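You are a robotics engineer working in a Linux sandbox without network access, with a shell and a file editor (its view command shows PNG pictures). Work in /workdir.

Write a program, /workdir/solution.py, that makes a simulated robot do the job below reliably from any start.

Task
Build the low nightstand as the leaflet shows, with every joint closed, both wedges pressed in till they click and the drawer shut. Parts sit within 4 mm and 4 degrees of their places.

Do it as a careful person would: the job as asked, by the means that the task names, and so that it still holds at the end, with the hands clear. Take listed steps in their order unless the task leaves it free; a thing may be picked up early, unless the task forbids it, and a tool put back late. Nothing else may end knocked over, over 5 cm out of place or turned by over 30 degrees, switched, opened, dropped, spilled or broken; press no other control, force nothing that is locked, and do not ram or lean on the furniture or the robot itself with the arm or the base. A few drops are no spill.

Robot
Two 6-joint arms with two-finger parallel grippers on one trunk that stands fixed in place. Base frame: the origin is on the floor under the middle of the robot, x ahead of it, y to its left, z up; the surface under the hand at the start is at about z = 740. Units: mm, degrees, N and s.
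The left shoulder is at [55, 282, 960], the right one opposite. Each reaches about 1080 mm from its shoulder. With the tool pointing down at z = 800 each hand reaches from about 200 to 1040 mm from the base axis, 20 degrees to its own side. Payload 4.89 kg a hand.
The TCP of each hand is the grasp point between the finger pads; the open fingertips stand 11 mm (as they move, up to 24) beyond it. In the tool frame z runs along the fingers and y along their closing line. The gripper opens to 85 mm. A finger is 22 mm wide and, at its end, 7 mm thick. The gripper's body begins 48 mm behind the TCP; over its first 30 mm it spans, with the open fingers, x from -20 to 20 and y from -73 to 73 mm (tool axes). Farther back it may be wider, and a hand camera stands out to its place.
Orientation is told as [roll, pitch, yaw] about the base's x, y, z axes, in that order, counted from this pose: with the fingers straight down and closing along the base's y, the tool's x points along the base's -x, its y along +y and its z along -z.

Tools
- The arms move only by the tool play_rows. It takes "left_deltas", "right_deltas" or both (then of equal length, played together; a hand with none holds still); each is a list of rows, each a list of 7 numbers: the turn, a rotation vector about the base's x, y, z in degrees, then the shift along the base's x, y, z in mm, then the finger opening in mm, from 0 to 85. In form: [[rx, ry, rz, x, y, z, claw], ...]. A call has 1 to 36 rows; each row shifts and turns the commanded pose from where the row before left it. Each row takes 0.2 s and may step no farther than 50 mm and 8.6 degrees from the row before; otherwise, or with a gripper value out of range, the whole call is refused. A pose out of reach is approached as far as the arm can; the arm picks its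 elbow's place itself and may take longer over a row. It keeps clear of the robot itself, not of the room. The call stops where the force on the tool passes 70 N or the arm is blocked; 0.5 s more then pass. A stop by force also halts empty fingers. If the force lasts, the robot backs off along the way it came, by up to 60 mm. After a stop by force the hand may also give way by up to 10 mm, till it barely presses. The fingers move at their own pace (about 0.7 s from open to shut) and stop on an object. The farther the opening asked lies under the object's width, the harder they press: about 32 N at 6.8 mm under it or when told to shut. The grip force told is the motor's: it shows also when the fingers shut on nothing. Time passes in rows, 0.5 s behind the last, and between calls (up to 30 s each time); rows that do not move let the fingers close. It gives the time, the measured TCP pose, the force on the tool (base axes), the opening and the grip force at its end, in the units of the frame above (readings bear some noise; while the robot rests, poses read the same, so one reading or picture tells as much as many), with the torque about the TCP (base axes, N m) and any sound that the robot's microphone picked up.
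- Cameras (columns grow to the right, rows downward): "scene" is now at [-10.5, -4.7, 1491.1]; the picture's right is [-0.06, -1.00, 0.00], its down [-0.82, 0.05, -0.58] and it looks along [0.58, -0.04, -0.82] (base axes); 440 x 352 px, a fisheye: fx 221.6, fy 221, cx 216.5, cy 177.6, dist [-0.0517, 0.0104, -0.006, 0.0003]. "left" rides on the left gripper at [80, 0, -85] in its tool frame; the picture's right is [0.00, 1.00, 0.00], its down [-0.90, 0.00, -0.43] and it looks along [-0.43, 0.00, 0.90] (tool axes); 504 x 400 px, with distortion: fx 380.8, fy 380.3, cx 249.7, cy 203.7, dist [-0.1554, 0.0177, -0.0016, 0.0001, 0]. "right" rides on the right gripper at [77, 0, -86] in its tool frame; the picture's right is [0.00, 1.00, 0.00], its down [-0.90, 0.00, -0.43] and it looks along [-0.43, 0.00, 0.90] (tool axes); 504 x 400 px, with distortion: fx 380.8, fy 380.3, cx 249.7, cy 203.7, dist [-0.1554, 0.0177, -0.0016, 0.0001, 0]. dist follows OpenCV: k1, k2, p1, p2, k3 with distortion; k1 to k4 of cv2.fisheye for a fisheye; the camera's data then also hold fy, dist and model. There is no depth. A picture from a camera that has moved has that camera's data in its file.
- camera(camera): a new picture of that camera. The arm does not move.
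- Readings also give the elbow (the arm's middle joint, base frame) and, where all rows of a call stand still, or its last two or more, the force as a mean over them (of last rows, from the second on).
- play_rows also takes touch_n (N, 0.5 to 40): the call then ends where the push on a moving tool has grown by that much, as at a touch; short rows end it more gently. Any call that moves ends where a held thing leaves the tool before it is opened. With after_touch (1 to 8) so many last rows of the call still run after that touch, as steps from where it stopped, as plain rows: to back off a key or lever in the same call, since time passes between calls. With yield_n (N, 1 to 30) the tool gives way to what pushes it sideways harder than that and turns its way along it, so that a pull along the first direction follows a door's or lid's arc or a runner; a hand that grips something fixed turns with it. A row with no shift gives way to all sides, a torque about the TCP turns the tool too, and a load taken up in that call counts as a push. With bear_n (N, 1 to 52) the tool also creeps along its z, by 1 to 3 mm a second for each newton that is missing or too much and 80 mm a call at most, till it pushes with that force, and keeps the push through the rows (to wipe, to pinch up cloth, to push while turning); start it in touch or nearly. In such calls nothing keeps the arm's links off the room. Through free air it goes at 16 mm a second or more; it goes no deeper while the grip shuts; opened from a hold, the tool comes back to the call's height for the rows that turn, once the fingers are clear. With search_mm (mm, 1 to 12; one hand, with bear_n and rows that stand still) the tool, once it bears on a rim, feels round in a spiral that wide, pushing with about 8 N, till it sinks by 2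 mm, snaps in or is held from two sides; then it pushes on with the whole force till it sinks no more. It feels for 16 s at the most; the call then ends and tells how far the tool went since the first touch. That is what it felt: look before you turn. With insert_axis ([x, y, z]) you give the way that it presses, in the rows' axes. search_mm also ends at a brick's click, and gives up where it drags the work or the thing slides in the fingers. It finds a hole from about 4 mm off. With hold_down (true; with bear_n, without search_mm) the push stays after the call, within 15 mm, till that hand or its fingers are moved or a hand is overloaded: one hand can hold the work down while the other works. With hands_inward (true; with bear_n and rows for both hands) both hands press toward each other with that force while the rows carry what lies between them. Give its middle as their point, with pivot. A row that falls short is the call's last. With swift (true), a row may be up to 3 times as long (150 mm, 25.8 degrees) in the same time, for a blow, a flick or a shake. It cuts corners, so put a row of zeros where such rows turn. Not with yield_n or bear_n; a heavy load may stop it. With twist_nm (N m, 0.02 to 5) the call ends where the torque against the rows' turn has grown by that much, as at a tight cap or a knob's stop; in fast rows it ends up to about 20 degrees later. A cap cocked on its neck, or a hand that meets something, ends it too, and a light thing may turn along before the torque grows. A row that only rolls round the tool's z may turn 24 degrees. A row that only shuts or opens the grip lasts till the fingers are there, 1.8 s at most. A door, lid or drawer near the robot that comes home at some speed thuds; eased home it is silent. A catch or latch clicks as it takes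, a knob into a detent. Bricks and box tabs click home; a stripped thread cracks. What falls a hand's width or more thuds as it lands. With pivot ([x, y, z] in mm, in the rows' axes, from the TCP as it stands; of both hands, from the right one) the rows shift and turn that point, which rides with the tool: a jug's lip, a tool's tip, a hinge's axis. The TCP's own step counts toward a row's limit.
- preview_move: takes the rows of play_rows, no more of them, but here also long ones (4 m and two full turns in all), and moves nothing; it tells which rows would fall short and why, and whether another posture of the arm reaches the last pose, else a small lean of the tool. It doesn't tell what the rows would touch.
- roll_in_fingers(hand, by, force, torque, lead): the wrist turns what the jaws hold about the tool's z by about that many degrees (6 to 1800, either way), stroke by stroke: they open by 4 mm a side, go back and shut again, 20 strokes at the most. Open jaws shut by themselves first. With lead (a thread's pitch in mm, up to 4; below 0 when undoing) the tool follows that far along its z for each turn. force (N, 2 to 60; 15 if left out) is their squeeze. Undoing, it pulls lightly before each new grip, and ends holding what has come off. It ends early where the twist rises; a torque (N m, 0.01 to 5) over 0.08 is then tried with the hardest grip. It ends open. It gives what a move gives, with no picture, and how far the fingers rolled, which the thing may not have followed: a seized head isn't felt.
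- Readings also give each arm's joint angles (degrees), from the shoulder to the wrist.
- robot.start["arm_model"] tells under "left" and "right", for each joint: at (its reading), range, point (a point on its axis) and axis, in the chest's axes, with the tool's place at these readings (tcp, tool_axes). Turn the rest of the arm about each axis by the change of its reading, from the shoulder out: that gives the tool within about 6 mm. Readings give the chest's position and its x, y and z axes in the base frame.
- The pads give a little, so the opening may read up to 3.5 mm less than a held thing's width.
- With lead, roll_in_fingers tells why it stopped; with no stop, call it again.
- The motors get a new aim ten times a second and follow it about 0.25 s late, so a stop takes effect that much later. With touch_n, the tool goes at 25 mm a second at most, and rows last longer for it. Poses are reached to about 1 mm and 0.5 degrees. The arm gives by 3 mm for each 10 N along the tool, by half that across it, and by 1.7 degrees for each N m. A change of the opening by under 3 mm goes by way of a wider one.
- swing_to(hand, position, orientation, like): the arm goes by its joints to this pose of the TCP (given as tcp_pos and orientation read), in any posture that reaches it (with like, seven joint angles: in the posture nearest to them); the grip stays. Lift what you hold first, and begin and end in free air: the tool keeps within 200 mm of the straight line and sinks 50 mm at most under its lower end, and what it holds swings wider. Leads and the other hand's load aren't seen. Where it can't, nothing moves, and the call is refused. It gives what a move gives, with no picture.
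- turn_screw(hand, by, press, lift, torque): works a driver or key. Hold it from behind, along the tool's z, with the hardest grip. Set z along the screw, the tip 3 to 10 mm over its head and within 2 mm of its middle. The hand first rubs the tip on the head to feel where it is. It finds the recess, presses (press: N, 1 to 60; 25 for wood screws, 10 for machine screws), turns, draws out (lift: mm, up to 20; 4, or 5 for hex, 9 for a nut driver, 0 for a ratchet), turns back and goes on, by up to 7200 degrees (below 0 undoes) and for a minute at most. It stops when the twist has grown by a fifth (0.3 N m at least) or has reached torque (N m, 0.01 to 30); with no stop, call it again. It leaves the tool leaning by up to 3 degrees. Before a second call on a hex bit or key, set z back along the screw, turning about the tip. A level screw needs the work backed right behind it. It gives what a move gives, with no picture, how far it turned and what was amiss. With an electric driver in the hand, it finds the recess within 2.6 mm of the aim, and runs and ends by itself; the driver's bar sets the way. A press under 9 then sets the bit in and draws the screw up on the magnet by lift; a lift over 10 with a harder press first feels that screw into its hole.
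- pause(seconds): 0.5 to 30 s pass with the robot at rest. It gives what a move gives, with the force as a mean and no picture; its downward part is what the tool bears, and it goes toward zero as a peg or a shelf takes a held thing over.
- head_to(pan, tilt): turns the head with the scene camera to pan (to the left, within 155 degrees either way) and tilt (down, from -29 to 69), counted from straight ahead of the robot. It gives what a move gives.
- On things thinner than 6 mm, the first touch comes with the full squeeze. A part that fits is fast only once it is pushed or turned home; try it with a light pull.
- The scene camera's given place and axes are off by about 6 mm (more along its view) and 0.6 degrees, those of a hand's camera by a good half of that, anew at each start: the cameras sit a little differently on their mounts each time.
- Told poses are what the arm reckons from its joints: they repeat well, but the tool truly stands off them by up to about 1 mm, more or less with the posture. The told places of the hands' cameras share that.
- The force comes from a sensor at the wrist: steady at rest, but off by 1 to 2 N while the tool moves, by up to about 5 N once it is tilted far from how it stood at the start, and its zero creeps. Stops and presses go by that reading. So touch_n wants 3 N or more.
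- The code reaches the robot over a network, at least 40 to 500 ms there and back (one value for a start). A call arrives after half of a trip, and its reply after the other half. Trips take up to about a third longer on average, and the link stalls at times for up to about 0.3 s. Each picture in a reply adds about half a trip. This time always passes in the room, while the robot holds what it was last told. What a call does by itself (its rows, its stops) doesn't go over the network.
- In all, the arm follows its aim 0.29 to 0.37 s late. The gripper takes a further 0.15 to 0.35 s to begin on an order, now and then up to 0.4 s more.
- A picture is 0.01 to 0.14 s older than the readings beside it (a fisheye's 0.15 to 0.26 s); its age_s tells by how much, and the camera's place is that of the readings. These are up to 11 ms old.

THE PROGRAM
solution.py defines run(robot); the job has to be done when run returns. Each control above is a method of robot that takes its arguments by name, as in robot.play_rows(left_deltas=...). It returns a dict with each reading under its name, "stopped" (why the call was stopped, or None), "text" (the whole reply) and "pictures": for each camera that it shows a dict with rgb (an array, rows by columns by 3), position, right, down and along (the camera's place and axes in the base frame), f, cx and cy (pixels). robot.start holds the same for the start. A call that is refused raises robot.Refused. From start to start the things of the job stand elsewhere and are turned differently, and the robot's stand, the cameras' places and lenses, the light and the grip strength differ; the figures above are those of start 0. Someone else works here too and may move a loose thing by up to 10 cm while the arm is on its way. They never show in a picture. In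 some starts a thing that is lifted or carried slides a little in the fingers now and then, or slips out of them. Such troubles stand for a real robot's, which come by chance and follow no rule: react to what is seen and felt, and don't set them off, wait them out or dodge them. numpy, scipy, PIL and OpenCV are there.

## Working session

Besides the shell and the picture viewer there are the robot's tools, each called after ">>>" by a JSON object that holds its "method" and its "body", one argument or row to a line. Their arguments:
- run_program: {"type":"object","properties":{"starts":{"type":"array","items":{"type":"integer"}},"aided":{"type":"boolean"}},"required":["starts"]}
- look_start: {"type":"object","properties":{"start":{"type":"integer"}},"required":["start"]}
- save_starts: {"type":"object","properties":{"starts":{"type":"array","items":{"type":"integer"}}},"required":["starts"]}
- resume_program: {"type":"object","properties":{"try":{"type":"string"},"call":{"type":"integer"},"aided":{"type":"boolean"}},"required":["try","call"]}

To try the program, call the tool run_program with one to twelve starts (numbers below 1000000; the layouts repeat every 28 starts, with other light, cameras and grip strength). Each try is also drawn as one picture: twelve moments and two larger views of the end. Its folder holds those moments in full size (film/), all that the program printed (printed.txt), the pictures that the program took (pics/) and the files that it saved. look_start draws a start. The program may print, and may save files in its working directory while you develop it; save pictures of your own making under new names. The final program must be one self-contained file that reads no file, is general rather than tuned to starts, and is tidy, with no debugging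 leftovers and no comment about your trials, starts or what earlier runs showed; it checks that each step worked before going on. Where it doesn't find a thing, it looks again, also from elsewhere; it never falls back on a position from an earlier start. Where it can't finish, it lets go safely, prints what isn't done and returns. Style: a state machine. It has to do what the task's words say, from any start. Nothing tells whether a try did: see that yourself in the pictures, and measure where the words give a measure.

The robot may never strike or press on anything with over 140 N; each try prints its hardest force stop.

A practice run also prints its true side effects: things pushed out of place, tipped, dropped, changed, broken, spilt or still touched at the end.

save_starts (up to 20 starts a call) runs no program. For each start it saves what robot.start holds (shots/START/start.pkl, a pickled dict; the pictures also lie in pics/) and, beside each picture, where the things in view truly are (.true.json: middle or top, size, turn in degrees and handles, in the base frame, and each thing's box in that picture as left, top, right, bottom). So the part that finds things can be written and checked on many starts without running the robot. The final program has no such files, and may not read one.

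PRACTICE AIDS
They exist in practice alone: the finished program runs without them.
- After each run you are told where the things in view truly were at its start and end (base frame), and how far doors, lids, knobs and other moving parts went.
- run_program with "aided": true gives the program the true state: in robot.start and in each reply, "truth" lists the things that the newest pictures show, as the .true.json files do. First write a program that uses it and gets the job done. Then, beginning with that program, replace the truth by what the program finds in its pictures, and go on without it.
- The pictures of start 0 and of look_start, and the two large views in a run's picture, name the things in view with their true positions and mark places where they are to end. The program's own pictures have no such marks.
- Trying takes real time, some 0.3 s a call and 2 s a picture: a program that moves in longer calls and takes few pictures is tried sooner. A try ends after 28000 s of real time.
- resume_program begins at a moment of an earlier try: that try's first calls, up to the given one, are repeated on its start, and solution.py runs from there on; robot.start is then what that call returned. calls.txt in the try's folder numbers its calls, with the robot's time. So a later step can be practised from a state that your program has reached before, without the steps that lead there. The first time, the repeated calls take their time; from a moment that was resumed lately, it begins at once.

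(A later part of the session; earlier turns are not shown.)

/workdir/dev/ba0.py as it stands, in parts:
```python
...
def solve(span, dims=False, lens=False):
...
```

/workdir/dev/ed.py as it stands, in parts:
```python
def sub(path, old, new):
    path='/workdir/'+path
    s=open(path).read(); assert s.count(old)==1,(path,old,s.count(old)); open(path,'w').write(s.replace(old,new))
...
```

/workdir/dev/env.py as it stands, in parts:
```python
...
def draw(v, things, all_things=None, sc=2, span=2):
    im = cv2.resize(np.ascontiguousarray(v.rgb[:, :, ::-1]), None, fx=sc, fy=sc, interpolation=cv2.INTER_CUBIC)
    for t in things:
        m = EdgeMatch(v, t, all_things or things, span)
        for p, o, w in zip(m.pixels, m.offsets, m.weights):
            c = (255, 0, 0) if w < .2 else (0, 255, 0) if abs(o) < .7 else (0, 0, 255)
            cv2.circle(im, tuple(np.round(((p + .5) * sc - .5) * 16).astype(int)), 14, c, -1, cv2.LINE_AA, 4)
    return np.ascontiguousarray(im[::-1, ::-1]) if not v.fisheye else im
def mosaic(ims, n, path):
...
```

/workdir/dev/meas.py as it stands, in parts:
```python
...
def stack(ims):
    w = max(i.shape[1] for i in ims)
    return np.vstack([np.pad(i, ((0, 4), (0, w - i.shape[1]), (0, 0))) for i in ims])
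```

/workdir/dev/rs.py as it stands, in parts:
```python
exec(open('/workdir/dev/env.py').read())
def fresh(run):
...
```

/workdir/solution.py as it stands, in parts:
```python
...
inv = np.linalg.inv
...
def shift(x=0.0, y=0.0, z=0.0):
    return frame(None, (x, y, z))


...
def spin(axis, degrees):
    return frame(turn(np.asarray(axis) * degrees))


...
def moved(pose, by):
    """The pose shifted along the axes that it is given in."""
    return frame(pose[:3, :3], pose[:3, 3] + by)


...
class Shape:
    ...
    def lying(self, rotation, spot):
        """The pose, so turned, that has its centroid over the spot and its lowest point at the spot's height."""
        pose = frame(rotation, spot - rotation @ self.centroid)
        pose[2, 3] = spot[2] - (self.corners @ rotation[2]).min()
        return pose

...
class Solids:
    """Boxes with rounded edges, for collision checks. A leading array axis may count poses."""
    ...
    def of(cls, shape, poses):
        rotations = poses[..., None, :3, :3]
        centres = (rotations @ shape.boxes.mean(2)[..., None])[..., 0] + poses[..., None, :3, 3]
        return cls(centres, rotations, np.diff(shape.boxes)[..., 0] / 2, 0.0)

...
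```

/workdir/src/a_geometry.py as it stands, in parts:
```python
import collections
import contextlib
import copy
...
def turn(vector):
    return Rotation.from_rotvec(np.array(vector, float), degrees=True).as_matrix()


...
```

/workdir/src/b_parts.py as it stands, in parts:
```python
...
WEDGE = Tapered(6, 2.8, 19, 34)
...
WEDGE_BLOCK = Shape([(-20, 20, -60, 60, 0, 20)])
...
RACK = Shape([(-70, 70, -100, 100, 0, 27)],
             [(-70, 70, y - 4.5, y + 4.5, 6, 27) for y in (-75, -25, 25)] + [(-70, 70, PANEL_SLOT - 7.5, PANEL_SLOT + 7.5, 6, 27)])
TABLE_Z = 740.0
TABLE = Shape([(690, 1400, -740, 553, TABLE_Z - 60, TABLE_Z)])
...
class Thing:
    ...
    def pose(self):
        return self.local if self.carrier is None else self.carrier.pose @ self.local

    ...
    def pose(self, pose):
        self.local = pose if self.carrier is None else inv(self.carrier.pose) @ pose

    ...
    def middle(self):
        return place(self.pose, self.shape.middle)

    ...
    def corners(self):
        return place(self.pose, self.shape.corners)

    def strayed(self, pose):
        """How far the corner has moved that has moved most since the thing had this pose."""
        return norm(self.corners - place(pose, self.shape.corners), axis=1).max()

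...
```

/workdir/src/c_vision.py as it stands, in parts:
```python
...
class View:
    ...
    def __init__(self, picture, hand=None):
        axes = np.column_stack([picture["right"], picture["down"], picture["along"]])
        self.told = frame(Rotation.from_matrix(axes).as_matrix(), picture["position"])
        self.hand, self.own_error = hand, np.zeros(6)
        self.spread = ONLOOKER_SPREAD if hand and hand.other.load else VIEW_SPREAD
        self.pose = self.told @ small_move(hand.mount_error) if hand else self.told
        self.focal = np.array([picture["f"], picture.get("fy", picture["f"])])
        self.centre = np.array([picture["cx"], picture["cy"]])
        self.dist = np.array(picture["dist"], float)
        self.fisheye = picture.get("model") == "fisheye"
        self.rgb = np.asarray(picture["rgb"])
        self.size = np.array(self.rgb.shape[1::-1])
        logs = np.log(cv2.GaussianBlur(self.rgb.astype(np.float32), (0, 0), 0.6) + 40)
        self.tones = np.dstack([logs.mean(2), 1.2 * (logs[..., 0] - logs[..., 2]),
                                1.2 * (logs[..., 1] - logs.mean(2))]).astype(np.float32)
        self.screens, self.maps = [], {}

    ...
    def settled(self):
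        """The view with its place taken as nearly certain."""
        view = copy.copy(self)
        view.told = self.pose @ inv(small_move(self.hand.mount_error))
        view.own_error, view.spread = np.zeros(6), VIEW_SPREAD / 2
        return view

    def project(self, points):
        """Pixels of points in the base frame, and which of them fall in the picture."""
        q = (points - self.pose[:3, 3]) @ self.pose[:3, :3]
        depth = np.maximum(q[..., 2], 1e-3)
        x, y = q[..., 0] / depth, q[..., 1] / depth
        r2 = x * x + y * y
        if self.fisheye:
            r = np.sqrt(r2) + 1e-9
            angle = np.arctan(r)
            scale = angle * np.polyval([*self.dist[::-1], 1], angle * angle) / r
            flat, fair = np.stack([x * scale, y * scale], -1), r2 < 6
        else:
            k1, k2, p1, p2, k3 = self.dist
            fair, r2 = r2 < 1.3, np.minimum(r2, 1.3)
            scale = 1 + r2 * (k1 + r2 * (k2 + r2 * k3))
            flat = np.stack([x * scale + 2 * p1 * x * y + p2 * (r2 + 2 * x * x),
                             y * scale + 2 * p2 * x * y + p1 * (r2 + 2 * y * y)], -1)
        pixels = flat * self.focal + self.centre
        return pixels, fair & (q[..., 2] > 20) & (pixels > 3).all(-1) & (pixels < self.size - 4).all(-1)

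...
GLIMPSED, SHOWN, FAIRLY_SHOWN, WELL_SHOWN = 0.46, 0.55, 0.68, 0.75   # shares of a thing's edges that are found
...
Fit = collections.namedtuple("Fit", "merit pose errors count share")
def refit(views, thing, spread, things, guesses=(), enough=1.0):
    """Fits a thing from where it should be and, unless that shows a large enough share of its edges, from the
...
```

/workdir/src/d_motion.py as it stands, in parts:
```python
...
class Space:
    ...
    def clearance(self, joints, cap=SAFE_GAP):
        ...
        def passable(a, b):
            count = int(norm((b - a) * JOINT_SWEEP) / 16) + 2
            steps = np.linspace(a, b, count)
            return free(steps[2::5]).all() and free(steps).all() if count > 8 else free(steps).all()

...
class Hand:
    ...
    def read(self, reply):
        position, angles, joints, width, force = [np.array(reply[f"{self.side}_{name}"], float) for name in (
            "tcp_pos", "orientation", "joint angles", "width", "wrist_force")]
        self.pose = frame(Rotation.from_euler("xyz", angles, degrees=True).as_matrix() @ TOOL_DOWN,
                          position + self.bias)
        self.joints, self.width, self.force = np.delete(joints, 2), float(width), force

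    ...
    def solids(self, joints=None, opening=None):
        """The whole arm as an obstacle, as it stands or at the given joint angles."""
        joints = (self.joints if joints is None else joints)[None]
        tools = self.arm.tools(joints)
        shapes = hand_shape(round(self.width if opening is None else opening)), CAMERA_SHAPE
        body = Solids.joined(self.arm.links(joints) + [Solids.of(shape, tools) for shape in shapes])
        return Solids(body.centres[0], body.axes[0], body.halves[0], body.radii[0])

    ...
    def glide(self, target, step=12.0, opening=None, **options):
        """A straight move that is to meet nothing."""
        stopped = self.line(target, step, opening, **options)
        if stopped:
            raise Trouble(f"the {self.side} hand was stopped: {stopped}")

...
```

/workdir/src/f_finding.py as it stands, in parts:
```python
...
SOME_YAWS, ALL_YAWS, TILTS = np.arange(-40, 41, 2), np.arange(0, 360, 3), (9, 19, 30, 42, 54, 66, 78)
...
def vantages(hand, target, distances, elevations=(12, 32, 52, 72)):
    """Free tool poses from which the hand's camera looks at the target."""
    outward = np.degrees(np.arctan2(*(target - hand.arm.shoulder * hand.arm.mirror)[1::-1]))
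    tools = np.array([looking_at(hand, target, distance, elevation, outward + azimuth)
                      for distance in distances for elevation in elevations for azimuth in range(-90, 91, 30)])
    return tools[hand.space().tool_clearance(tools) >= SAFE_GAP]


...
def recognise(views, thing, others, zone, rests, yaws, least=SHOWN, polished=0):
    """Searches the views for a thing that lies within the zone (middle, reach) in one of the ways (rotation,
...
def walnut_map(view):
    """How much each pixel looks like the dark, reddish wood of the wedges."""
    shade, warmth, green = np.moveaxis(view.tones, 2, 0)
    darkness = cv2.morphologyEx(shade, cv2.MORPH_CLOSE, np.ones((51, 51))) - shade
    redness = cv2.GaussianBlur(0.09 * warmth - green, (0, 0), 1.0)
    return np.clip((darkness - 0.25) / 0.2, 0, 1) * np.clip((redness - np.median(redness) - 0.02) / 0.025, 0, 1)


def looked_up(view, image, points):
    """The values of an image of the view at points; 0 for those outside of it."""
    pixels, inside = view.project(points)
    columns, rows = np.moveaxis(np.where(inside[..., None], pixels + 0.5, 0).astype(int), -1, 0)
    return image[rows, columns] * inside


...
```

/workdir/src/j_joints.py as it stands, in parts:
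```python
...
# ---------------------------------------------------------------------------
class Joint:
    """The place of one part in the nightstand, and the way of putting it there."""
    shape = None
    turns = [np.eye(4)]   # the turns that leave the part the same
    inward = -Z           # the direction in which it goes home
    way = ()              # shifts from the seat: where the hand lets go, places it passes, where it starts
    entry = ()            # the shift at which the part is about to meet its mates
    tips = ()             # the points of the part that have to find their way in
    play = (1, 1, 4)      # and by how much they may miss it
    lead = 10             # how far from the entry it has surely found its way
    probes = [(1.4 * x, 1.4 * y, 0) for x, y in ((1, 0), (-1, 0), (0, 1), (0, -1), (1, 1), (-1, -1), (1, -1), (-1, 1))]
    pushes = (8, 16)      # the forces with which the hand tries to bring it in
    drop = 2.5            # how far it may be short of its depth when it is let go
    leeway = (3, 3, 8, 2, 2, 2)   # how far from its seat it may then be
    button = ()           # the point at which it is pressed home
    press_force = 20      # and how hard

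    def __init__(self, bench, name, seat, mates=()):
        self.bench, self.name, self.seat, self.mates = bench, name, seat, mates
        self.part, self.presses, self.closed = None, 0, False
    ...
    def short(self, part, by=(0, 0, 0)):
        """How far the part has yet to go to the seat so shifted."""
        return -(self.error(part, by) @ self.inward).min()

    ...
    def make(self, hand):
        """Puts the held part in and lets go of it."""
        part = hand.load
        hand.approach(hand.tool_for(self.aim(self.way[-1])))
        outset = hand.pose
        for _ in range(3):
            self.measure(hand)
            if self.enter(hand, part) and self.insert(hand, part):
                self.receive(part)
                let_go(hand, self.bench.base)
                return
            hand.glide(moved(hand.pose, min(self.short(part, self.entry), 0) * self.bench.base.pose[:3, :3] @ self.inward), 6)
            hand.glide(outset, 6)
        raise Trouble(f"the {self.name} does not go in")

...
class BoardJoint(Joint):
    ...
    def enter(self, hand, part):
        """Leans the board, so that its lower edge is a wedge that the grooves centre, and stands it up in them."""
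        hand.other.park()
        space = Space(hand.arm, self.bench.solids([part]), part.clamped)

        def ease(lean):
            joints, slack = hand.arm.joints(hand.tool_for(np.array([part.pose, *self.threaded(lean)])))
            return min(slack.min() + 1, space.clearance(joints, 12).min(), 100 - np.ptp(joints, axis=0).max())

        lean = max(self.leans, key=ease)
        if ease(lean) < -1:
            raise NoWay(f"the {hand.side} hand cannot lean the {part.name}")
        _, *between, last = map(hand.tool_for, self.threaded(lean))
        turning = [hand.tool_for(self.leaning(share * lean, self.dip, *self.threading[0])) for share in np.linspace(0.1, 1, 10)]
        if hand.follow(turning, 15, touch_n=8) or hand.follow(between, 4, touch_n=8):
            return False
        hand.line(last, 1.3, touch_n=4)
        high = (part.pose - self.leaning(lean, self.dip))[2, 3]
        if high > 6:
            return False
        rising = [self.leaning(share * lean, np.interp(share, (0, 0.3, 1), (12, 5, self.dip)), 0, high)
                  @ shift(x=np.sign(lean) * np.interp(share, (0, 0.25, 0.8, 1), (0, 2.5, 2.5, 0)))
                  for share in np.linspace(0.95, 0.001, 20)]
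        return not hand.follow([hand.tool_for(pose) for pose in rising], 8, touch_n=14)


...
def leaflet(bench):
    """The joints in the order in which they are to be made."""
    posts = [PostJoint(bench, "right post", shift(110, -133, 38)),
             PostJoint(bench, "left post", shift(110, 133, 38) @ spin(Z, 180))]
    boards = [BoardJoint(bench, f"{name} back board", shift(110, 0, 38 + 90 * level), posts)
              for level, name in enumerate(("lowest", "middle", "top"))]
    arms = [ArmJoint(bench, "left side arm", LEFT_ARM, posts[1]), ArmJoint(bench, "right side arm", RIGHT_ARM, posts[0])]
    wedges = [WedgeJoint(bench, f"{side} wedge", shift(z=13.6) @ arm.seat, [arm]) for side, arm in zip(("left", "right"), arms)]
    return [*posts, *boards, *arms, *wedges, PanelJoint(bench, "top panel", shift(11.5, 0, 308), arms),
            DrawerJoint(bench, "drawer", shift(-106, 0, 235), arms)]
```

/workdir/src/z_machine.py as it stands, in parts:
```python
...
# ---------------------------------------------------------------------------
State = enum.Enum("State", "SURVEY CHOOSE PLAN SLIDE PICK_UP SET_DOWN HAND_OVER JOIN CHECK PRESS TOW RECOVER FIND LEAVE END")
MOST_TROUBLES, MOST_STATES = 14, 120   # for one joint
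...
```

```bash
cd /workdir; cat src/f_finding.py
```

```text
# ---------------------------------------------------------------------------
# Finding the parts
# ---------------------------------------------------------------------------
OVERVIEWS = {   # where the hand cameras look: target, distance, elevation, azimuth
    "left": [((850, -60, 760), 360, 45, -20), ((880, 50, 770), 430, 55, -65), ((900, 150, 790), 430, 65, -10),
             ((900, 200, 800), 420, 40, -20), ((880, 380, 780), 400, 55, 65), ((920, 400, 780), 450, 65, 0)],
    "right": [((940, -110, 760), 450, 62, 15), ((900, -200, 760), 380, 55, 70), ((920, -350, 760), 430, 70, 0),
              ((920, -560, 760), 450, 68, 0), ((900, -480, 760), 380, 55, -70), ((920, -380, 760), 360, 35, -10)]}
UNSEEN = Shape([(700, 1200, -740, 553, TABLE_Z, 850), (770, 1030, 130, 370, TABLE_Z, 985)])
MIDDLE_ZONE, RIGHT_ZONE, LEFT_ZONE = ((880, -100), 190), ((930, -470), 240), ((910, 270), 240)
KIT = [   # name, shape, how it is laid out, how high above the table, and where it is looked for first
    ("wedge block", WEDGE_BLOCK, np.eye(3), 0, MIDDLE_ZONE),
    ("left side arm", LEFT_ARM, turn(Y * 90) @ turn(Z * -90), 0, RIGHT_ZONE),
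    ("right side arm", RIGHT_ARM, turn(Y * 90) @ turn(Z * 90), 0, RIGHT_ZONE),
    *[("post", POST, turn(Y * -90) @ turn(Z * 180), 0, RIGHT_ZONE)] * 2,
    ("top panel", PANEL, turn(X * 90) @ turn(Z * -90), 6, LEFT_ZONE),
    ("drawer", DRAWER, turn(Z * -90), 0, LEFT_ZONE),
    *[("back board", BOARD, turn(Z * 90), 6, LEFT_ZONE)] * 3]
WEDGE_SLOTS = shift(0, 30, 8), shift(0, -30, 8)
SOME_YAWS, ALL_YAWS, TILTS = np.arange(-40, 41, 2), np.arange(0, 360, 3), (9, 19, 30, 42, 54, 66, 78)


class Lost(Trouble):
    """A thing is not where it was thought to be."""

    def __init__(self, thing):
        super().__init__(thing)
        self.thing = thing

    def __str__(self):
        return f"the {self.thing.name} is not where it was"


def looking_at(hand, target, distance, elevation, azimuth):
    """The tool pose from which the hand's camera looks at the target."""
    tool = tool_at((0, 0, 0), 64.5 - elevation, azimuth)
    camera = tool @ hand.mount
    return moved(tool, np.array(target) - distance * camera[:3, 2] - camera[:3, 3])


def vantages(hand, target, distances, elevations=(12, 32, 52, 72)):
    """Free tool poses from which the hand's camera looks at the target."""
    outward = np.degrees(np.arctan2(*(target - hand.arm.shoulder * hand.arm.mirror)[1::-1]))
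    tools = np.array([looking_at(hand, target, distance, elevation, outward + azimuth)
                      for distance in distances for elevation in elevations for azimuth in range(-90, 91, 30)])
    return tools[hand.space().tool_clearance(tools) >= SAFE_GAP]


def look_into(question, hands, good_enough, most, distances=(210, 300, 420)):
    """Takes views from where they tell most, till the question's doubt is small enough or they add little."""
    views = []
    choices = [(hand, tool) for hand in hands if not hand.load for tool in vantages(hand, question.points.mean(0), distances)]
    while choices and len(views) < most and question.doubt() > good_enough:
        doubts = np.array([question.doubt(hand.view_from(tool)) for hand, tool in choices])
        best = int(np.argmin(doubts * [1 + gap(tool, hand.pose)[0] / 5000 for hand, tool in choices]))
        if doubts[best] > 0.9 * question.doubt():
            break
        hand, tool = choices.pop(best)
        try:
            if hand.other in hands:
                hand.other.park()
            hand.travel(tool)
        except NoWay:
            continue
        views.append(hand.look())
        question.add(views[-1])
    return views


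def confirm(views, thing, spread, guesses=(), enough=1.0):
    """Fits a thing to the views, which must show it."""
    before, held = thing.pose, isinstance(thing.carrier, Hand)
    count, share = refit(views, thing, spread, views[0].hand.bench.things, guesses, enough)
    if share < SHOWN and count >= FEW_POINTS or count < FEW_POINTS and not held:
        thing.pose = before
        raise Lost(thing)


def is_level(thing):
    """Whether a thing lies on a level surface."""
    heights = thing.corners[:, 2]
    return np.sum(heights < heights.min() + 0.7) >= 4


def confirm_all(views, spreads):
    """Fits several things to the views together; those that then show poorly are sought one by one.
    A part that is built in may show poorly if the base and all that it carries show well enough."""
    bench, before = views[0].hand.bench, {thing: thing.local for thing in spreads}
    fit(views, spreads, bench.things, (6, 4, 3, 2, 1.5))
    for _ in range(2):
        doubtful = [thing for thing in spreads if not shows(views, [thing], bench.things, WELL_SHOWN)]
        if not doubtful:
            return
        for thing in doubtful:
            refit([view.settled() for view in views], thing, spreads[thing], bench.things, [thing.pose @ inv(thing.local) @ before[thing]])
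        fit(views, spreads, bench.things, (3, 2, 1.5, 1.5))
    for thing in doubtful:
        if not shows(views, [thing], bench.things):
            thing.local = before[thing]
            if thing.carrier is not bench.base or not shows(views, whole(bench.base, bench.things), bench.things):
                raise Lost(thing)


def shows(views, members, things, least=SHOWN):
    """Whether the views show so large a share of the members' edges, or else cannot tell."""
    count, share = support(views, members, things)
    return share >= least or count < FEW_POINTS


def recognise(views, thing, others, zone, rests, yaws, least=SHOWN, polished=0):
    """Searches the views for a thing that lies within the zone (middle, reach) in one of the ways (rotation,
    height of the surface); so many of the best finds are then polished, that is tilted every way.
    Gives the thing the best pose found, and tells whether that shows well enough."""
    shape, (middle, reach), before = thing.shape, zone, thing.pose
    grid = np.array([(middle[0] + x * reach, middle[1] + y * reach, TABLE_Z) for x in (-0.7, 0, 0.7) for y in (-0.7, 0, 0.7)])
    views = [view for view in views if view.sees(grid, []).sum() > 2]
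    if not views:
        return False
    plan = Plan(views, middle, reach + norm(shape.high - shape.low) / 2 + 4, others)
    members, finds = whole(thing, views[0].hand.bench.things), []

    def note():
        if not any(intrudes(thing, [other]) and not is_displaced(views, other, others) for other in others):
            finds.append((*support(views, members, others + members), thing.pose))

    candidates = [found for rotation, surface in rests for found in plan.candidates(shape, rotation, surface, yaws, 4)]
    for _, thing.pose in sorted(candidates, key=lambda found: -found[0])[:30]:
        fit(views, {thing: RESTING if is_level(thing) else LEANING}, others + members, (5, 3, 2, 1.5))
        note()
    for *_, thing.pose in sorted(finds, key=lambda find: -find[0] * (find[1] - 0.15))[:polished]:
        refit(views, thing, (7, 7, 7, 6, 6, 6), others + members)
        note()
    finds = [find for find in finds if find[1] > least]
    thing.pose = max(finds, key=lambda find: find[0] * (find[1] - 0.45))[2] if finds else before
    return bool(finds)


def is_displaced(views, thing, things):
    """Whether the views show that a loose part is not where it was."""
    return thing in views[0].hand.bench.loose() and thing.carrier is None and not shows(views, [thing], things)


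def overview(bench):
    views = []
    for hand in [hand for hand in bench.hands if not hand.load]:
        for aim in OVERVIEWS[hand.side]:
            try:
                hand.travel(looking_at(hand, *aim), 85)
            except NoWay:
                continue
            views.append(hand.look())
        hand.park()
    return views


def calibrate(bench, views, things):
    """Fits the things and the errors of the cameras' mounts to the views, from wide to fine, till these settle."""
    for _ in range(5):
        before = [hand.mount_error for hand in bench.hands]
        fit(views, dict.fromkeys(things, RESTING), things, (10, 8, 6, 6, 4, 3, 2, 1.5), True)
        if np.abs(np.subtract([hand.mount_error for hand in bench.hands], before)).max() < 0.3:
            break


def survey(bench):
    """Looks over the table, finds the kit on it, and learns from the base how the cameras sit."""
    bench.things = [Thing("unseen things", UNSEEN, np.eye(4))]
    views = overview(bench)
    bench.base = base = Thing("base", BASE, np.eye(4))
    views.sort(key=lambda view: norm(view.project(np.array([*MIDDLE_ZONE[0], TABLE_Z]))[0] - view.centre))
    if not any(recognise([view], base, [], MIDDLE_ZONE, [(np.eye(3), TABLE_Z)], SOME_YAWS) for view in views[:4]):
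        raise Trouble("the base is not to be seen")
    things = [base]
    calibrate(bench, [view for view in views if view.sees(base.middle[None], [])[0]], things)
    fit(views, {}, [], (1,))
    for name, shape, rotation, height, zone in KIT:
        thing = Thing(name, shape, np.eye(4))
        if not (recognise(views, thing, things, zone, [(rotation, TABLE_Z + height)], SOME_YAWS, GLIMPSED)
                or recognise_anywhere(views, thing, things)):
            raise Trouble(f"a {name} is not to be seen")
        things.append(thing)
    block, panel = [next(thing for thing in things if thing.shape is shape) for shape in (WEDGE_BLOCK, PANEL)]
    things += [Thing("wedge", WEDGE, block.pose @ slot) for slot in WEDGE_SLOTS]
    things.append(Thing("rack", RACK, shift(*panel.middle[:2], TABLE_Z) @ spin(Z, heading(panel.pose @ spin(Z, 90)))
                        @ shift(y=-PANEL_SLOT)))
    calibrate(bench, views, things)
    for thing in things:
        if not shows(views, [thing], things):
            raise Trouble(f"a {thing.name} is not clearly seen")
    bench.things = things


def ways_to_lie(thing, others, zone, tilts=()):
    """The (rotation, surface) ways in which a thing may lie within the zone: level, or leaning by one of the tilts."""
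    if thing.shape is BASE:
        return [(np.eye(3), TABLE_Z)]
    surfaces = [TABLE_Z] + [TABLE_Z + other.shape.high[2] for other in others if other.shape in (BASE, RACK, WEDGE_BLOCK)
                            and other.shape.distance(place(inv(other.pose), [(*zone[0], TABLE_Z)]))[0] < zone[1]]
    rotations = [rotation for rotation, _ in thing.shape.rests]
    flat, signs = rotations[0], (1,) if thing.shape in (BOARD, POST, PANEL) else (1, -1)
    leaning = [turn(sign * tilt * flat @ axis) @ flat for sign in signs for tilt in tilts
               for axis in np.eye(3) if abs(flat[2] @ axis) < 0.5]
    return [*itertools.product(rotations, surfaces), *itertools.product(leaning, {TABLE_Z, max(surfaces)})]


def recognise_anywhere(views, thing, others):
    zones = [((900, y), 210) for y in range(-560, 500, 320)]
    return any(recognise(views, thing, others, zone, ways_to_lie(thing, others, zone), ALL_YAWS, FAIRLY_SHOWN) for zone in zones)


def look_around(bench, zone, others, count, taken=()):
    """Further views of a zone of the table, from as different sides as can be."""
    (x, y), reach = zone
    steps = np.linspace(-reach, reach, 7)
    grid = np.array([(x + dx, y + dy, TABLE_Z + 15) for dx in steps for dy in steps])
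    screens, views = [(thing.shape, thing.pose) for thing in others], list(taken)
    choices = []
    for distances in ((340, 440), (540,), (660,), (780,)):
        if len(choices) < 3 * count:
            choices += [(hand, tool, hand.view_from(tool)) for hand in bench.hands if not hand.load
                        for tool in vantages(hand, np.array([x, y, TABLE_Z]), distances, (40, 58, 76))]
    seen = {view: view.sees(grid, screens) for view in views + [choice[2] for choice in choices]}

    def gain(choice):
        unlike = min([norm(choice[2].pose[:3, 2] - view.pose[:3, 2]) for view in views] + [0.6])
        return (seen[choice[2]] / (1 + sum(seen[view] for view in views))).sum() * (0.3 + unlike)

    while choices and len(views) < len(taken) + count:
        hand, tool, _ = choices.pop(int(np.argmax([gain(choice) for choice in choices])))
        try:
            hand.other.park()
            hand.travel(tool, 85)
        except NoWay:
            continue
        views.append(hand.look())
        seen[views[-1]] = views[-1].sees(grid, screens)
    return views


@contextlib.contextmanager
def keeping_off(bench, members, zone, top):
    """Takes for an obstacle, in place of some things, the whole zone in which they may be."""
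    ((x, y), reach), known = zone, bench.things
    unseen = Shape([(x - reach, x + reach, y - reach, y + reach, TABLE_Z, top)])
    bench.things = [thing for thing in known if thing not in members] + [Thing("unseen things", unseen, np.eye(4))]
    try:
        yield
    finally:
        bench.things = known


def walnut_map(view):
    """How much each pixel looks like the dark, reddish wood of the wedges."""
    shade, warmth, green = np.moveaxis(view.tones, 2, 0)
    darkness = cv2.morphologyEx(shade, cv2.MORPH_CLOSE, np.ones((51, 51))) - shade
    redness = cv2.GaussianBlur(0.09 * warmth - green, (0, 0), 1.0)
    return np.clip((darkness - 0.25) / 0.2, 0, 1) * np.clip((redness - np.median(redness) - 0.02) / 0.025, 0, 1)


def looked_up(view, image, points):
    """The values of an image of the view at points; 0 for those outside of it."""
    pixels, inside = view.project(points)
    columns, rows = np.moveaxis(np.where(inside[..., None], pixels + 0.5, 0).astype(int), -1, 0)
    return image[rows, columns] * inside


def walnut_spot(views, others):
    """The place where the views agree best on walnut that belongs to none of the others; None if there is none."""
    grid = np.mgrid[TABLE.low[0]:1200:4, TABLE.low[1]:TABLE.high[1]:4, TABLE_Z + 2:TABLE_Z + 70:4].reshape(3, -1).T
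    shown = np.array([looked_up(view, cv2.dilate(cv2.blur(walnut_map(view), (3, 3)), np.ones((3, 3))), grid) for view in views])
    likely = (shown > 0.4).sum(0) > 1
    grid, shown = grid[likely], shown[:, likely]
    seen = np.array([view.sees(grid, [(other.shape, other.pose) for other in others]) for view in views])
    merits = ((shown - 0.3) * seen).sum(0)
    for other in others:
        merits[other.shape.distance(place(inv(other.pose), grid)) < (9 if other.shape is WEDGE else 0)] = 0
    if not np.any(merits > 0.9):
        return None
    return grid[(norm(grid - grid[merits.argmax()], axis=1) < 30) & (merits > 0.7 * merits.max())].mean(0)


def match_silhouette(views, wedge, spot, others):
    """Gives a wedge the pose near the spot in which it covers the most walnut and the least else in the views."""
    random, maps = np.random.default_rng(0), [cv2.GaussianBlur(walnut_map(view), (0, 0), 0.8) for view in views]
    points, areas = WEDGE.patches(5)
    poses = np.array([frame(rotation, spot - rotation @ WEDGE.middle) for rotation in Rotation.random(1500, 0).as_matrix()])
    for scatter in (5, 4, 3, 2, 1.5, 1, 0.7, 0.5):
        turns = poses[:, :3, :3].swapaxes(1, 2)
        places, scores = points @ turns + poses[:, None, :3, 3], np.zeros(len(poses))
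        bare = places[..., 2] > TABLE_Z
        for other in [other for other in others if other.shape.distance(place(inv(other.pose), [spot]))[0] < 30]:
            bare &= other.shape.distance(place(inv(other.pose), places.reshape(-1, 3))).reshape(bare.shape) > 0
        for view, image in zip(views, maps):
            if view.sees(spot[None], [(other.shape, other.pose) for other in others])[0]:
                facing = np.maximum(areas @ turns @ unit(view.pose[:3, 3] - spot), 0)
                scores += ((looked_up(view, image, places) - 0.45) * facing * bare).sum(1)
        best = poses[np.argsort(-scores)[:60]] @ shift(*WEDGE.middle)
        moves = small_move(random.normal(0, scatter, (20, len(best), 6)).reshape(-1, 6) * (0.5, 0.5, 0.5, 2, 2, 2))
        poses = np.concatenate([best, np.tile(best, (20, 1, 1)) @ moves]) @ shift(*-WEDGE.middle)
    wedge.pose = poses[0]


def find_wedge(bench, wedge, others, views):
    """Whether a wedge is found by its colour; its edges then tell from close by which end is which."""
    spot = walnut_spot(views, others)
    if spot is None:
        views = views + overview(bench)
        spot = walnut_spot(views, others)
    if spot is None:
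        return False
    match_silhouette(views, wedge, spot, others)
    views = views + look_into(Question({wedge: LEANING}, bench.things, wedge.corners), bench.hands, 0, 3, (190, 250))
    match_silhouette(views, wedge, wedge.middle, others)
    fits, moves = [], np.random.default_rng(0).normal(0, (1, 1, 1, 5, 5, 5), (12, 6)) * np.linspace(0, 2, 12)[:, None]
    for pose in wedge.pose @ shift(*WEDGE.middle) @ np.concatenate([small_move(moves), small_move(moves) @ spin(X, 180)]):
        wedge.pose = pose @ shift(*-WEDGE.middle)
        fit(views, {wedge: (3, 3, 3, 8, 8, 8)}, bench.things, (4, 3, 2, 1.5, 1.5))
        fits.append((support(views, [wedge], bench.things)[1], wedge.pose))
    share, wedge.pose = max(fits, key=lambda found: found[0])
    return share > GLIMPSED


def lies_as_before(views, thing, others, zone):
    """Whether a thing is found within the zone, lying much as it did."""
    pose, lowest = thing.pose, thing.corners[:, 2].min()
    if not views or norm(thing.middle[:2] - zone[0]) > 80:
        return False
    count, share = refit(views, thing, RESTING if is_level(thing) else ASKEW, views[0].hand.bench.things)
    if count >= 3 * FEW_POINTS and share >= WELL_SHOWN:
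        return True
    thing.pose = pose
    return thing.shape is not WEDGE and recognise(views, thing, others, zone, [(pose[:3, :3], lowest)], SOME_YAWS, FAIRLY_SHOWN)


def find_fallen(bench, thing, others, zone, views):
    """Whether a thing is found that may lie in any way, within the zone or else anywhere on the table."""
    if thing.shape is WEDGE:
        return find_wedge(bench, thing, others, views)
    return (recognise(views, thing, others, zone, ways_to_lie(thing, others, zone), ALL_YAWS, WELL_SHOWN)
            or recognise(views, thing, others, zone, ways_to_lie(thing, others, zone, TILTS), ALL_YAWS[::2], SHOWN, 6)
            or recognise_anywhere(views + overview(bench), thing, others))


def find_again(bench, thing, reach):
    """Looks for a thing about where it was last, and then all over the table; and for parts that it may have pushed."""
    members, last, spot = whole(thing, bench.things), thing.pose, thing.middle[:2]
    others, size = [other for other in bench.things if other not in members], norm(thing.shape.high - thing.shape.low) / 2
    if len(members) > 1:
        with contextlib.suppress(Lost):
            survey_base(bench, RESTING)
            return
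    thing.pose = last if thing.rested is None else thing.rested
    top = max(member.corners[:, 2].max() for member in members) + 10
    with keeping_off(bench, members, (spot, reach + size), top):
        views = look_around(bench, (spot, reach + size / 2), others, 3)
    if not lies_as_before(views, thing, others, (spot, reach)):
        with keeping_off(bench, members, (spot, reach + size), top):
            views = look_around(bench, (spot, reach + size), others, 2, views)
        if not find_fallen(bench, thing, others, (spot, reach), views):
            thing.pose = last
            raise Lost(thing)
    thing.rested = None
    for other in others:
        if views and norm(other.middle - thing.middle) < 250 and is_displaced(views, other, bench.things):
            with contextlib.suppress(Lost):
                confirm(views, other, RESTING)


def find_in_hand(hand):
    """Looks for a part that may have swung round between the pads."""
    part, pivot = hand.load, pivot_of(hand.load)
    question = Question({part: UNSURE}, hand.bench.things, pivot[None, :3, 3])
    views = look_into(question, [hand.other], 0, 2, (450, 600)) + [hand.look()]
    confirm(views, part, HELD, [pivot @ spin(Y, angle) @ inv(pivot) @ part.pose for angle in range(10, 360, 10)])


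def survey_base(bench, spread):
    """Finds the base and its posts from two sides."""
    base = bench.base
    posts = [thing for thing in bench.things if thing.carrier is base and thing.shape is POST]
    views = look_into(Question({base: spread}, bench.things, base.corners), bench.hands, 0, 2, (380, 470))
    if not views:
        raise Lost(base)
    confirm(views, base, spread)
    fit(views, {base: SETTLED, **dict.fromkeys(posts, SEATED)}, bench.things)
```

```bash
cd /workdir; cat > /tmp/e1.py <<'E'
exec(open('dev/ed.py').read())
sub('src/a_geometry.py','import collections\n','''"""Builds the low nightstand with two arms and their hand cameras.

The parts are found by fitting their edges to the pictures. A state machine (Builder, at the end) then takes the
joints in the leaflet's order: it plans how the part can be picked up, turned and put in, makes the joint by sight
and touch, presses it home and looks whether it is closed. A part that is moved or slips is looked for again.
"""
import collections
''')
sub('src/c_vision.py','''        self.fisheye = picture.get("model") == "fisheye"\n''','')
between_old='''        if self.fisheye:
            r = np.sqrt(r2) + 1e-9
            angle = np.arctan(r)
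            scale = angle * np.polyval([*self.dist[::-1], 1], angle * angle) / r
            flat, fair = np.stack([x * scale, y * scale], -1), r2 < 6
        else:
            k1, k2, p1, p2, k3 = self.dist
            fair, r2 = r2 < 1.3, np.minimum(r2, 1.3)
            scale = 1 + r2 * (k1 + r2 * (k2 + r2 * k3))
            flat = np.stack([x * scale + 2 * p1 * x * y + p2 * (r2 + 2 * x * x),
                             y * scale + 2 * p2 * x * y + p1 * (r2 + 2 * y * y)], -1)
'''
sub('src/c_vision.py',between_old,'''        k1, k2, p1, p2, k3 = self.dist
        fair, r2 = r2 < 1.3, np.minimum(r2, 1.3)
        scale = 1 + r2 * (k1 + r2 * (k2 + r2 * k3))
        flat = np.stack([x * scale + 2 * p1 * x * y + p2 * (r2 + 2 * x * x),
                         y * scale + 2 * p2 * x * y + p1 * (r2 + 2 * y * y)], -1)
''')
sub('dev/env.py',"if not v.fisheye else im","")
sub('src/j_joints.py','''    probes = [(1.4 * x, 1.4 * y, 0) for x, y in ((1, 0), (-1, 0), (0, 1), (0, -1), (1, 1), (-1, -1), (1, -1), (-1, 1))]
''','''    probes = [*ring(1.7, 8), *ring(3.1, 12)]   # the shifts at which it is tried next
''')
sub('src/j_joints.py','''class Joint:
''','''def ring(radius, count):
    """Level shifts all round, from the diagonal on to both sides."""
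    return [radius * turn(Z * (45 + angle)) @ X for angle in sorted(np.arange(-180, 180, 360 / count), key=abs)]


class Joint:
''')
E
python /tmp/e1.py; grep -n "scene\|View(" src/*.py
for s in b_parts.py:20,22 c_vision.py:196,202 c_vision.py:320,326 d_motion.py:76,79 d_motion.py:102,106 d_motion.py:121,126 h_planning.py:45,49 h_planning.py:72,77 h_planning.py:83,86 h_planning.py:212,215 h_planning.py:232,238 h_planning.py:322,336 i_handling.py:54,59; do echo "-- $s"; sed -n "${s#*:}p" src/${s%:*}; done
```

```text
src/d_motion.py:138:        self.lens = View(bench.robot.start["pictures"][side])
src/d_motion.py:284:        view = View(self.bench.call("camera", camera=self.side)["pictures"][self.side], self)
-- b_parts.py:20,22
PANEL_SLOT = 75.0
RACK = Shape([(-70, 70, -100, 100, 0, 27)],
             [(-70, 70, y - 4.5, y + 4.5, 6, 27) for y in (-75, -25, 25)] + [(-70, 70, PANEL_SLOT - 7.5, PANEL_SLOT + 7.5, 6, 27)])
-- c_vision.py:196,202
        outline = Outline(view, thing, things)
        slopes = np.zeros((len(outline.points), len(normal)))
        slopes[:, 6 * i:6 * i + 6], slopes[:, -6:] = outline.slopes_in(pivot_of(thing)), outline.slopes_in(view.pose)
        normal += outline.weigh(slopes, np.full(len(slopes), 0.5)) @ slopes
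    return normal[:-6, :-6] - normal[:-6, -6:] @ np.linalg.solve(normal[-6:, -6:] + np.diag(view.spread ** -2), normal[-6:, :-6])


-- c_vision.py:320,326
        tried.append(thing.corners)
        fit(views, {thing: spread}, things, (6, 4, 3, 2, 1.5))
        tried.append(thing.corners)
        count, share = support(views, whole(thing, things), things)
        return Fit(count * (share - 0.5) - thing.strayed(before) / 25, thing.pose, [view.own_error for view in views], count, share)

    best, start = fit_from(before), before
-- d_motion.py:76,79
        rounds = random.choice([-360, 360], 200) * (abs(goal[5] - start[5]) > 180)
        tools = [moved(blend(*ends, share), by[:3] + rise * Z) for (share,), by, rise in zip(shares[:200], scatter, rises)]
        tools = [frame(turn(Z * share * around) @ tool[:3, :3], tool[:3, 3]) for tool, (share,), around in zip(tools, shares, rounds)]
        nodes = random.permutation(np.vstack([nodes, self.arm.joints(np.array(tools))[0]]))
-- d_motion.py:102,106
            return ends
        random, nodes, verdicts = np.random.default_rng(0), ends, {(0, 1): False}
        for spread, toll, power in ((70, 30, 1.3), (140, 2000, 1), (220, 30, 1.9), (300, 2000, 1), (140, 30, 2.5), (220, 30, 3)):
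            fresh = self._waypoints(start, goal, spread, random)
            nodes = np.vstack([nodes, fresh[free(fresh)][:70]])
-- d_motion.py:121,126
                if all(verdicts[tuple(sorted(pair))] for pair in zip(way, way[1:])):
                    corners = [start]
                    while len(way) > 1:
                        way = way[:next(i for i, at in enumerate(way) if i == len(way) - 2 or passable(corners[-1], nodes[at])) + 1]
                        corners.append(nodes[way[-1]])
                    return np.array(corners)
-- h_planning.py:45,49
    def rolling(self, pose):
        """The costs of holds in which the wrist has to roll the long way round to bring the part to a pose."""
        rolls = [[hand.arm.joints(end @ self.grasps.poses)[0][:, 5] for hand in self.bench.hands] for end in (self.part.pose, pose)]
        return (np.abs(np.subtract(*rolls)) > 190) * (0.3 + norm(self.grasps.twists, axis=1))

-- h_planning.py:72,77
                                 random.uniform(TABLE.low[1] + 80, TABLE.high[1] - 80, count), np.full(count, TABLE_Z)])
        spots[:1000] = place(self.bench.base.pose, random.uniform(-1, 1, (1000, 3)) * (70, 90, 0) + BASE.high[2] * Z)
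        rests = np.array([shape.lying(rotation, np.zeros(3)) for rotation, steadiness in shape.rests if steadiness > (9 if shape is WEDGE else 14)])
        poses = np.tile(np.eye(4), (count, 1, 1))
        poses[:, :3, :3], poses[:, :3, 3] = turn(np.outer(random.uniform(0, 360, count), Z)), spots
        poses = poses @ rests[random.integers(len(rests), size=count)]
-- h_planning.py:83,86
        random, count = np.random.default_rng(2), 4000
        rotations = (turn(np.outer(random.uniform(0, 90, count), Z)) @ turn(np.outer(random.choice([0, 0, 30, 45], count), Y))
                     @ Rotation.create_group("O").as_matrix()[random.integers(24, size=count)])
        poses = np.tile(np.eye(4), (count, 1, 1))
-- h_planning.py:212,215
            gaps = Space(hand.arm, bench.solids(without), 0).tool_clearance(poses[live], 12)
            slack = hand.arm.joints(poses[live])[1]
            row[live] += np.where((gaps < 3) | (slack < 3), np.inf, ((12 - gaps) / 6 + (25 - slack).clip(0) / 8) / len(stages))
    side, best = best_of(costs)
-- h_planning.py:232,238
    """Shifts that leave a part lying on the table; a thin one may stand out over the edge."""
    centroid, ways = place(part.pose, part.shape.centroid), turn(np.outer(range(0, 360, 15), Z)) @ X
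    brink = TABLE.low[0] + (28 if part.shape in (BOARD, WEDGE) else 65)
    shifts = [length * way for way in ways for length in (30, 50, 75, 105, 150, 210)]
    shifts += [way * (brink - centroid[0]) / way[0] for way in ways if 8 < centroid[0] - brink < -210 * way[0]]
    return [by for by in shifts if (centroid + by)[0] > brink - 1 and TABLE.low[1] + 65 < (centroid + by)[1] < TABLE.high[1] - 65]

-- h_planning.py:322,336
    """Poses of the base on a short and free way to a site, with little torque on the post."""
    ends = np.array([(*pose[:2, 3], heading(pose)) for pose in (start, site)])
    fixed = Solids.joined([Solids.of(thing.shape, thing.pose) for thing in bench.things if thing.shape in (RACK, WEDGE_BLOCK)])

    def poses_of(inner):
        return np.array([shift(x, y, TABLE_Z) @ spin(Z, angle) for x, y, angle in [ends[0], *inner.reshape(-1, 3), ends[1]]])

    def misfits(inner):
        poses = poses_of(inner)
        lengths, torques = towing_torques(poses, post)
        gaps = Solids.of(BASE, poses).clearance(fixed, 22)
        overhangs = [TABLE.low[0] + 15 - place(pose, RAIL)[:, 0].min() for pose in poses]
        return np.concatenate([torques * np.sqrt(lengths) / 1500, lengths / 30, (22 - gaps) / 4, np.clip(overhangs, 0, None) / 3])

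    return list(poses_of(least_squares(misfits, np.linspace(*ends, 10)[1:-1].ravel(), max_nfev=40).x))
-- i_handling.py:54,59
    attach(hand, part, grasp)
    hand.glide(moved(hand.pose, LIFT * Z), 8)
    rises = np.arange(0, 300, 20)
    gaps = Solids.of(part.shape, np.array([moved(part.pose, rise * Z) for rise in rises])).clearance(hand.bench.solids([part]), 4)
    if gaps[0] < 2 < gaps.max():
        hand.glide(moved(hand.pose, rises[np.argmax(gaps > 2)] * Z), 5, touch_n=10)
```

```bash
cd /workdir; cat > /tmp/e2.py <<'E'
exec(open('dev/ed.py').read())
sub('src/b_parts.py',"for y in (-75, -25, 25)] + [(-70","for y in (-75, -25, 25)]\n             + [(-70")
sub('src/c_vision.py',"    return normal[:-6, :-6] - normal[:-6, -6:] @ np.linalg.solve(normal[-6:, -6:] + np.diag(view.spread ** -2), normal[-6:, :-6])",
"    own = normal[-6:, -6:] + np.diag(view.spread ** -2)\n    return normal[:-6, :-6] - normal[:-6, -6:] @ np.linalg.solve(own, normal[-6:, :-6])")
sub('src/c_vision.py',"        return Fit(count * (share - 0.5) - thing.strayed(before) / 25, thing.pose, [view.own_error for view in views], count, share)",
"        merit = count * (share - 0.5) - thing.strayed(before) / 25\n        return Fit(merit, thing.pose, [view.own_error for view in views], count, share)")
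sub('src/d_motion.py',"tool[:3, 3]) for tool, (share,), around in zip(tools, shares, rounds)]","tool[:3, 3])\n                 for tool, (share,), around in zip(tools, shares, rounds)]")
sub('src/d_motion.py',"(220, 30, 1.9), (300, 2000, 1), (140, 30, 2.5), (220, 30, 3)):","(220, 30, 1.9),\n                                    (300, 2000, 1), (140, 30, 2.5), (220, 30, 3)):")
sub('src/d_motion.py',"                        way = way[:next(i for i, at in enumerate(way) if i == len(way) - 2 or passable(corners[-1], nodes[at])) + 1]\n",
"                        leaps = (i for i, at in enumerate(way) if i == len(way) - 2 or passable(corners[-1], nodes[at]))\n                        way = way[:next(leaps) + 1]\n")
sub('src/f_finding.py',"for hand in hands if not hand.load for tool in vantages(hand, question","for hand in hands if not hand.load\n               for tool in vantages(hand, question")
sub('src/f_finding.py',"            refit([view.settled() for view in views], thing, spreads[thing], bench.things, [thing.pose @ inv(thing.local) @ before[thing]])",
"            as_before = thing.pose @ inv(thing.local) @ before[thing]\n            refit([view.settled() for view in views], thing, spreads[thing], bench.things, [as_before])")
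sub('src/f_finding.py',"    grid = np.array([(middle[0] + x * reach, middle[1] + y * reach, TABLE_Z) for x in (-0.7, 0, 0.7) for y in (-0.7, 0, 0.7)])",
"    steps = reach * np.array([-0.7, 0, 0.7])\n    grid = np.array([(middle[0] + x, middle[1] + y, TABLE_Z) for x in steps for y in steps])")
sub('src/f_finding.py',"ALL_YAWS, FAIRLY_SHOWN) for zone in zones)","ALL_YAWS, FAIRLY_SHOWN)\n               for zone in zones)")
sub('src/f_finding.py',"    shown = np.array([looked_up(view, cv2.dilate(cv2.blur(walnut_map(view), (3, 3)), np.ones((3, 3))), grid) for view in views])",
"    maps = [cv2.dilate(cv2.blur(walnut_map(view), (3, 3)), np.ones((3, 3))) for view in views]\n    shown = np.array([looked_up(view, image, grid) for view, image in zip(views, maps)])")
sub('src/f_finding.py',"    return thing.shape is not WEDGE and recognise(views, thing, others, zone, [(pose[:3, :3], lowest)], SOME_YAWS, FAIRLY_SHOWN)",
"    return (thing.shape is not WEDGE\n            and recognise(views, thing, others, zone, [(pose[:3, :3], lowest)], SOME_YAWS, FAIRLY_SHOWN))")
sub('src/h_planning.py',"for hand in self.bench.hands] for end in (self.part.pose, pose)]","for hand in self.bench.hands]\n                 for end in (self.part.pose, pose)]")
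sub('src/h_planning.py',"        rests = np.array([shape.lying(rotation, np.zeros(3)) for rotation, steadiness in shape.rests if steadiness > (9 if shape is WEDGE else 14)])",
"        rests = np.array([shape.lying(rotation, np.zeros(3)) for rotation, steadiness in shape.rests\n                          if steadiness > (12 if shape is WEDGE else 14)])")
sub('src/h_planning.py',"        rotations = (turn(np.outer(random.uniform(0, 90, count), Z)) @ turn(np.outer(random.choice([0, 0, 30, 45], count), Y))\n",
"        rotations = (turn(np.outer(random.uniform(0, 90, count), Z))\n                     @ turn(np.outer(random.choice([0, 0, 30, 45], count), Y))\n")
sub('src/h_planning.py',"            row[live] += np.where((gaps < 3) | (slack < 3), np.inf, ((12 - gaps) / 6 + (25 - slack).clip(0) / 8) / len(stages))",
"            tightness = (12 - gaps) / 6 + (25 - slack).clip(0) / 8\n            row[live] += np.where((gaps < 3) | (slack < 3), np.inf, tightness / len(stages))")
sub('src/h_planning.py',"> brink - 1 and TABLE.low[1] + 65","> brink - 1\n            and TABLE.low[1] + 65")
sub('src/h_planning.py',"for thing in bench.things if thing.shape in (RACK, WEDGE_BLOCK)])","for thing in bench.things\n                           if thing.shape in (RACK, WEDGE_BLOCK)])")
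sub('src/h_planning.py',"        return np.array([shift(x, y, TABLE_Z) @ spin(Z, angle) for x, y, angle in [ends[0], *inner.reshape(-1, 3), ends[1]]])",
"        stages = [ends[0], *inner.reshape(-1, 3), ends[1]]\n        return np.array([shift(x, y, TABLE_Z) @ spin(Z, angle) for x, y, angle in stages])")
sub('src/h_planning.py',"lengths / 30, (22 - gaps) / 4, np.clip(overhangs, 0, None) / 3])","lengths / 30, (22 - gaps) / 4,\n                               np.clip(overhangs, 0, None) / 3])")
sub('src/i_handling.py',"    gaps = Solids.of(part.shape, np.array([moved(part.pose, rise * Z) for rise in rises])).clearance(hand.bench.solids([part]), 4)",
"    risen = Solids.of(part.shape, np.array([moved(part.pose, rise * Z) for rise in rises]))\n    gaps = risen.clearance(hand.bench.solids([part]), 4)")
sub('src/j_joints.py',"            hand.glide(moved(hand.pose, min(self.short(part, self.entry), 0) * self.bench.base.pose[:3, :3] @ self.inward), 6)",
"            depth = max(-self.short(part, self.entry), 0)\n            hand.glide(moved(hand.pose, -depth * self.bench.base.pose[:3, :3] @ self.inward), 6)")
sub('src/j_joints.py',"*self.threading[0])) for share in np.linspace(0.1, 1, 10)]","*self.threading[0]))\n                   for share in np.linspace(0.1, 1, 10)]")
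sub('src/j_joints.py',"arm.seat, [arm]) for side, arm in zip","arm.seat, [arm])\n              for side, arm in zip")
sub('src/z_machine.py','State = enum.Enum("State", "SURVEY CHOOSE PLAN SLIDE PICK_UP SET_DOWN HAND_OVER JOIN CHECK PRESS TOW RECOVER FIND LEAVE END")',
'State = enum.Enum("State", "SURVEY CHOOSE PLAN SLIDE PICK_UP SET_DOWN HAND_OVER JOIN CHECK PRESS TOW "\n                           "RECOVER FIND LEAVE END")')
E
python /tmp/e2.py; awk 'length>124 {print FILENAME": "FNR": "$0}' src/*.py; python dev/build.py; python -c "
import solution as s
print([round(x[1],1) for x in s.WEDGE.rests]); print([p.round(1).tolist() for p in s.Joint.probes])"; python -m pyflakes solution.py 2>&1 | head; grep -n "^## " runs/039_start1/log.txt | tail -40
```

```text
[np.float64(58.1), np.float64(58.1), np.float64(13.6), np.float64(13.6), np.float64(9.4), np.float64(4.2)]
[[1.2, 1.2, 0.0], [1.7, 0.0, 0.0], [0.0, 1.7, 0.0], [1.2, -1.2, 0.0], [-1.2, 1.2, 0.0], [0.0, -1.7, 0.0], [-1.7, 0.0, 0.0], [-1.2, -1.2, 0.0], [2.2, 2.2, 0.0], [3.0, 0.8, 0.0], [0.8, 3.0, 0.0], [3.0, -0.8, 0.0], [-0.8, 3.0, 0.0], [2.2, -2.2, 0.0], [-2.2, 2.2, 0.0], [0.8, -3.0, 0.0], [-3.0, 0.8, 0.0], [-0.8, -3.0, 0.0], [-3.0, -0.8, 0.0], [-2.2, -2.2, 0.0]]
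python3.13: No module named pyflakes
168:## 115 TOW left post t=300
186:## 127 PICK_UP left post t=335
200:## 135 HAND_OVER left post t=366
214:## 145 HAND_OVER left post t=405
229:## 156 JOIN left post t=457
325:## 231 CHECK left post t=599
338:## 237 TOW lowest back board t=616
357:## 250 PICK_UP lowest back board t=656
372:## 259 HAND_OVER lowest back board t=690
387:## 268 FIND lowest back board t=720
396:## 273 FIND lowest back board t=725
398:## 273 HAND_OVER lowest back board t=725
413:## 284 JOIN lowest back board t=773
439:## 299 CHECK lowest back board t=833
456:## 305 PICK_UP middle back board t=857
471:## 314 HAND_OVER middle back board t=893
493:## 328 JOIN middle back board t=940
517:## 344 CHECK middle back board t=994
532:## 350 PICK_UP top back board t=1013
547:## 359 HAND_OVER top back board t=1048
565:## 371 JOIN top back board t=1092
587:## 385 CHECK top back board t=1137
601:## 390 PICK_UP left side arm t=1153
613:## 396 SET_DOWN left side arm t=1173
625:## 404 PICK_UP left side arm t=1201
637:## 410 JOIN left side arm t=1212
664:## 426 CHECK left side arm t=1253
679:## 430 PICK_UP right side arm t=1266
691:## 436 SET_DOWN right side arm t=1292
702:## 443 PICK_UP right side arm t=1314
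714:## 449 JOIN right side arm t=1329
735:## 462 CHECK right side arm t=1364
749:## 468 PICK_UP left wedge t=1382
761:## 476 FIND left wedge t=1406
796:## 508 FIND left wedge t=1503
832:## 541 FIND left wedge t=1630
834:## 541 PICK_UP left wedge t=1630
839:## 543 FIND left wedge t=1659
872:## 573 FIND left wedge t=1729
905:## 603 FIND left wedge t=1827
```

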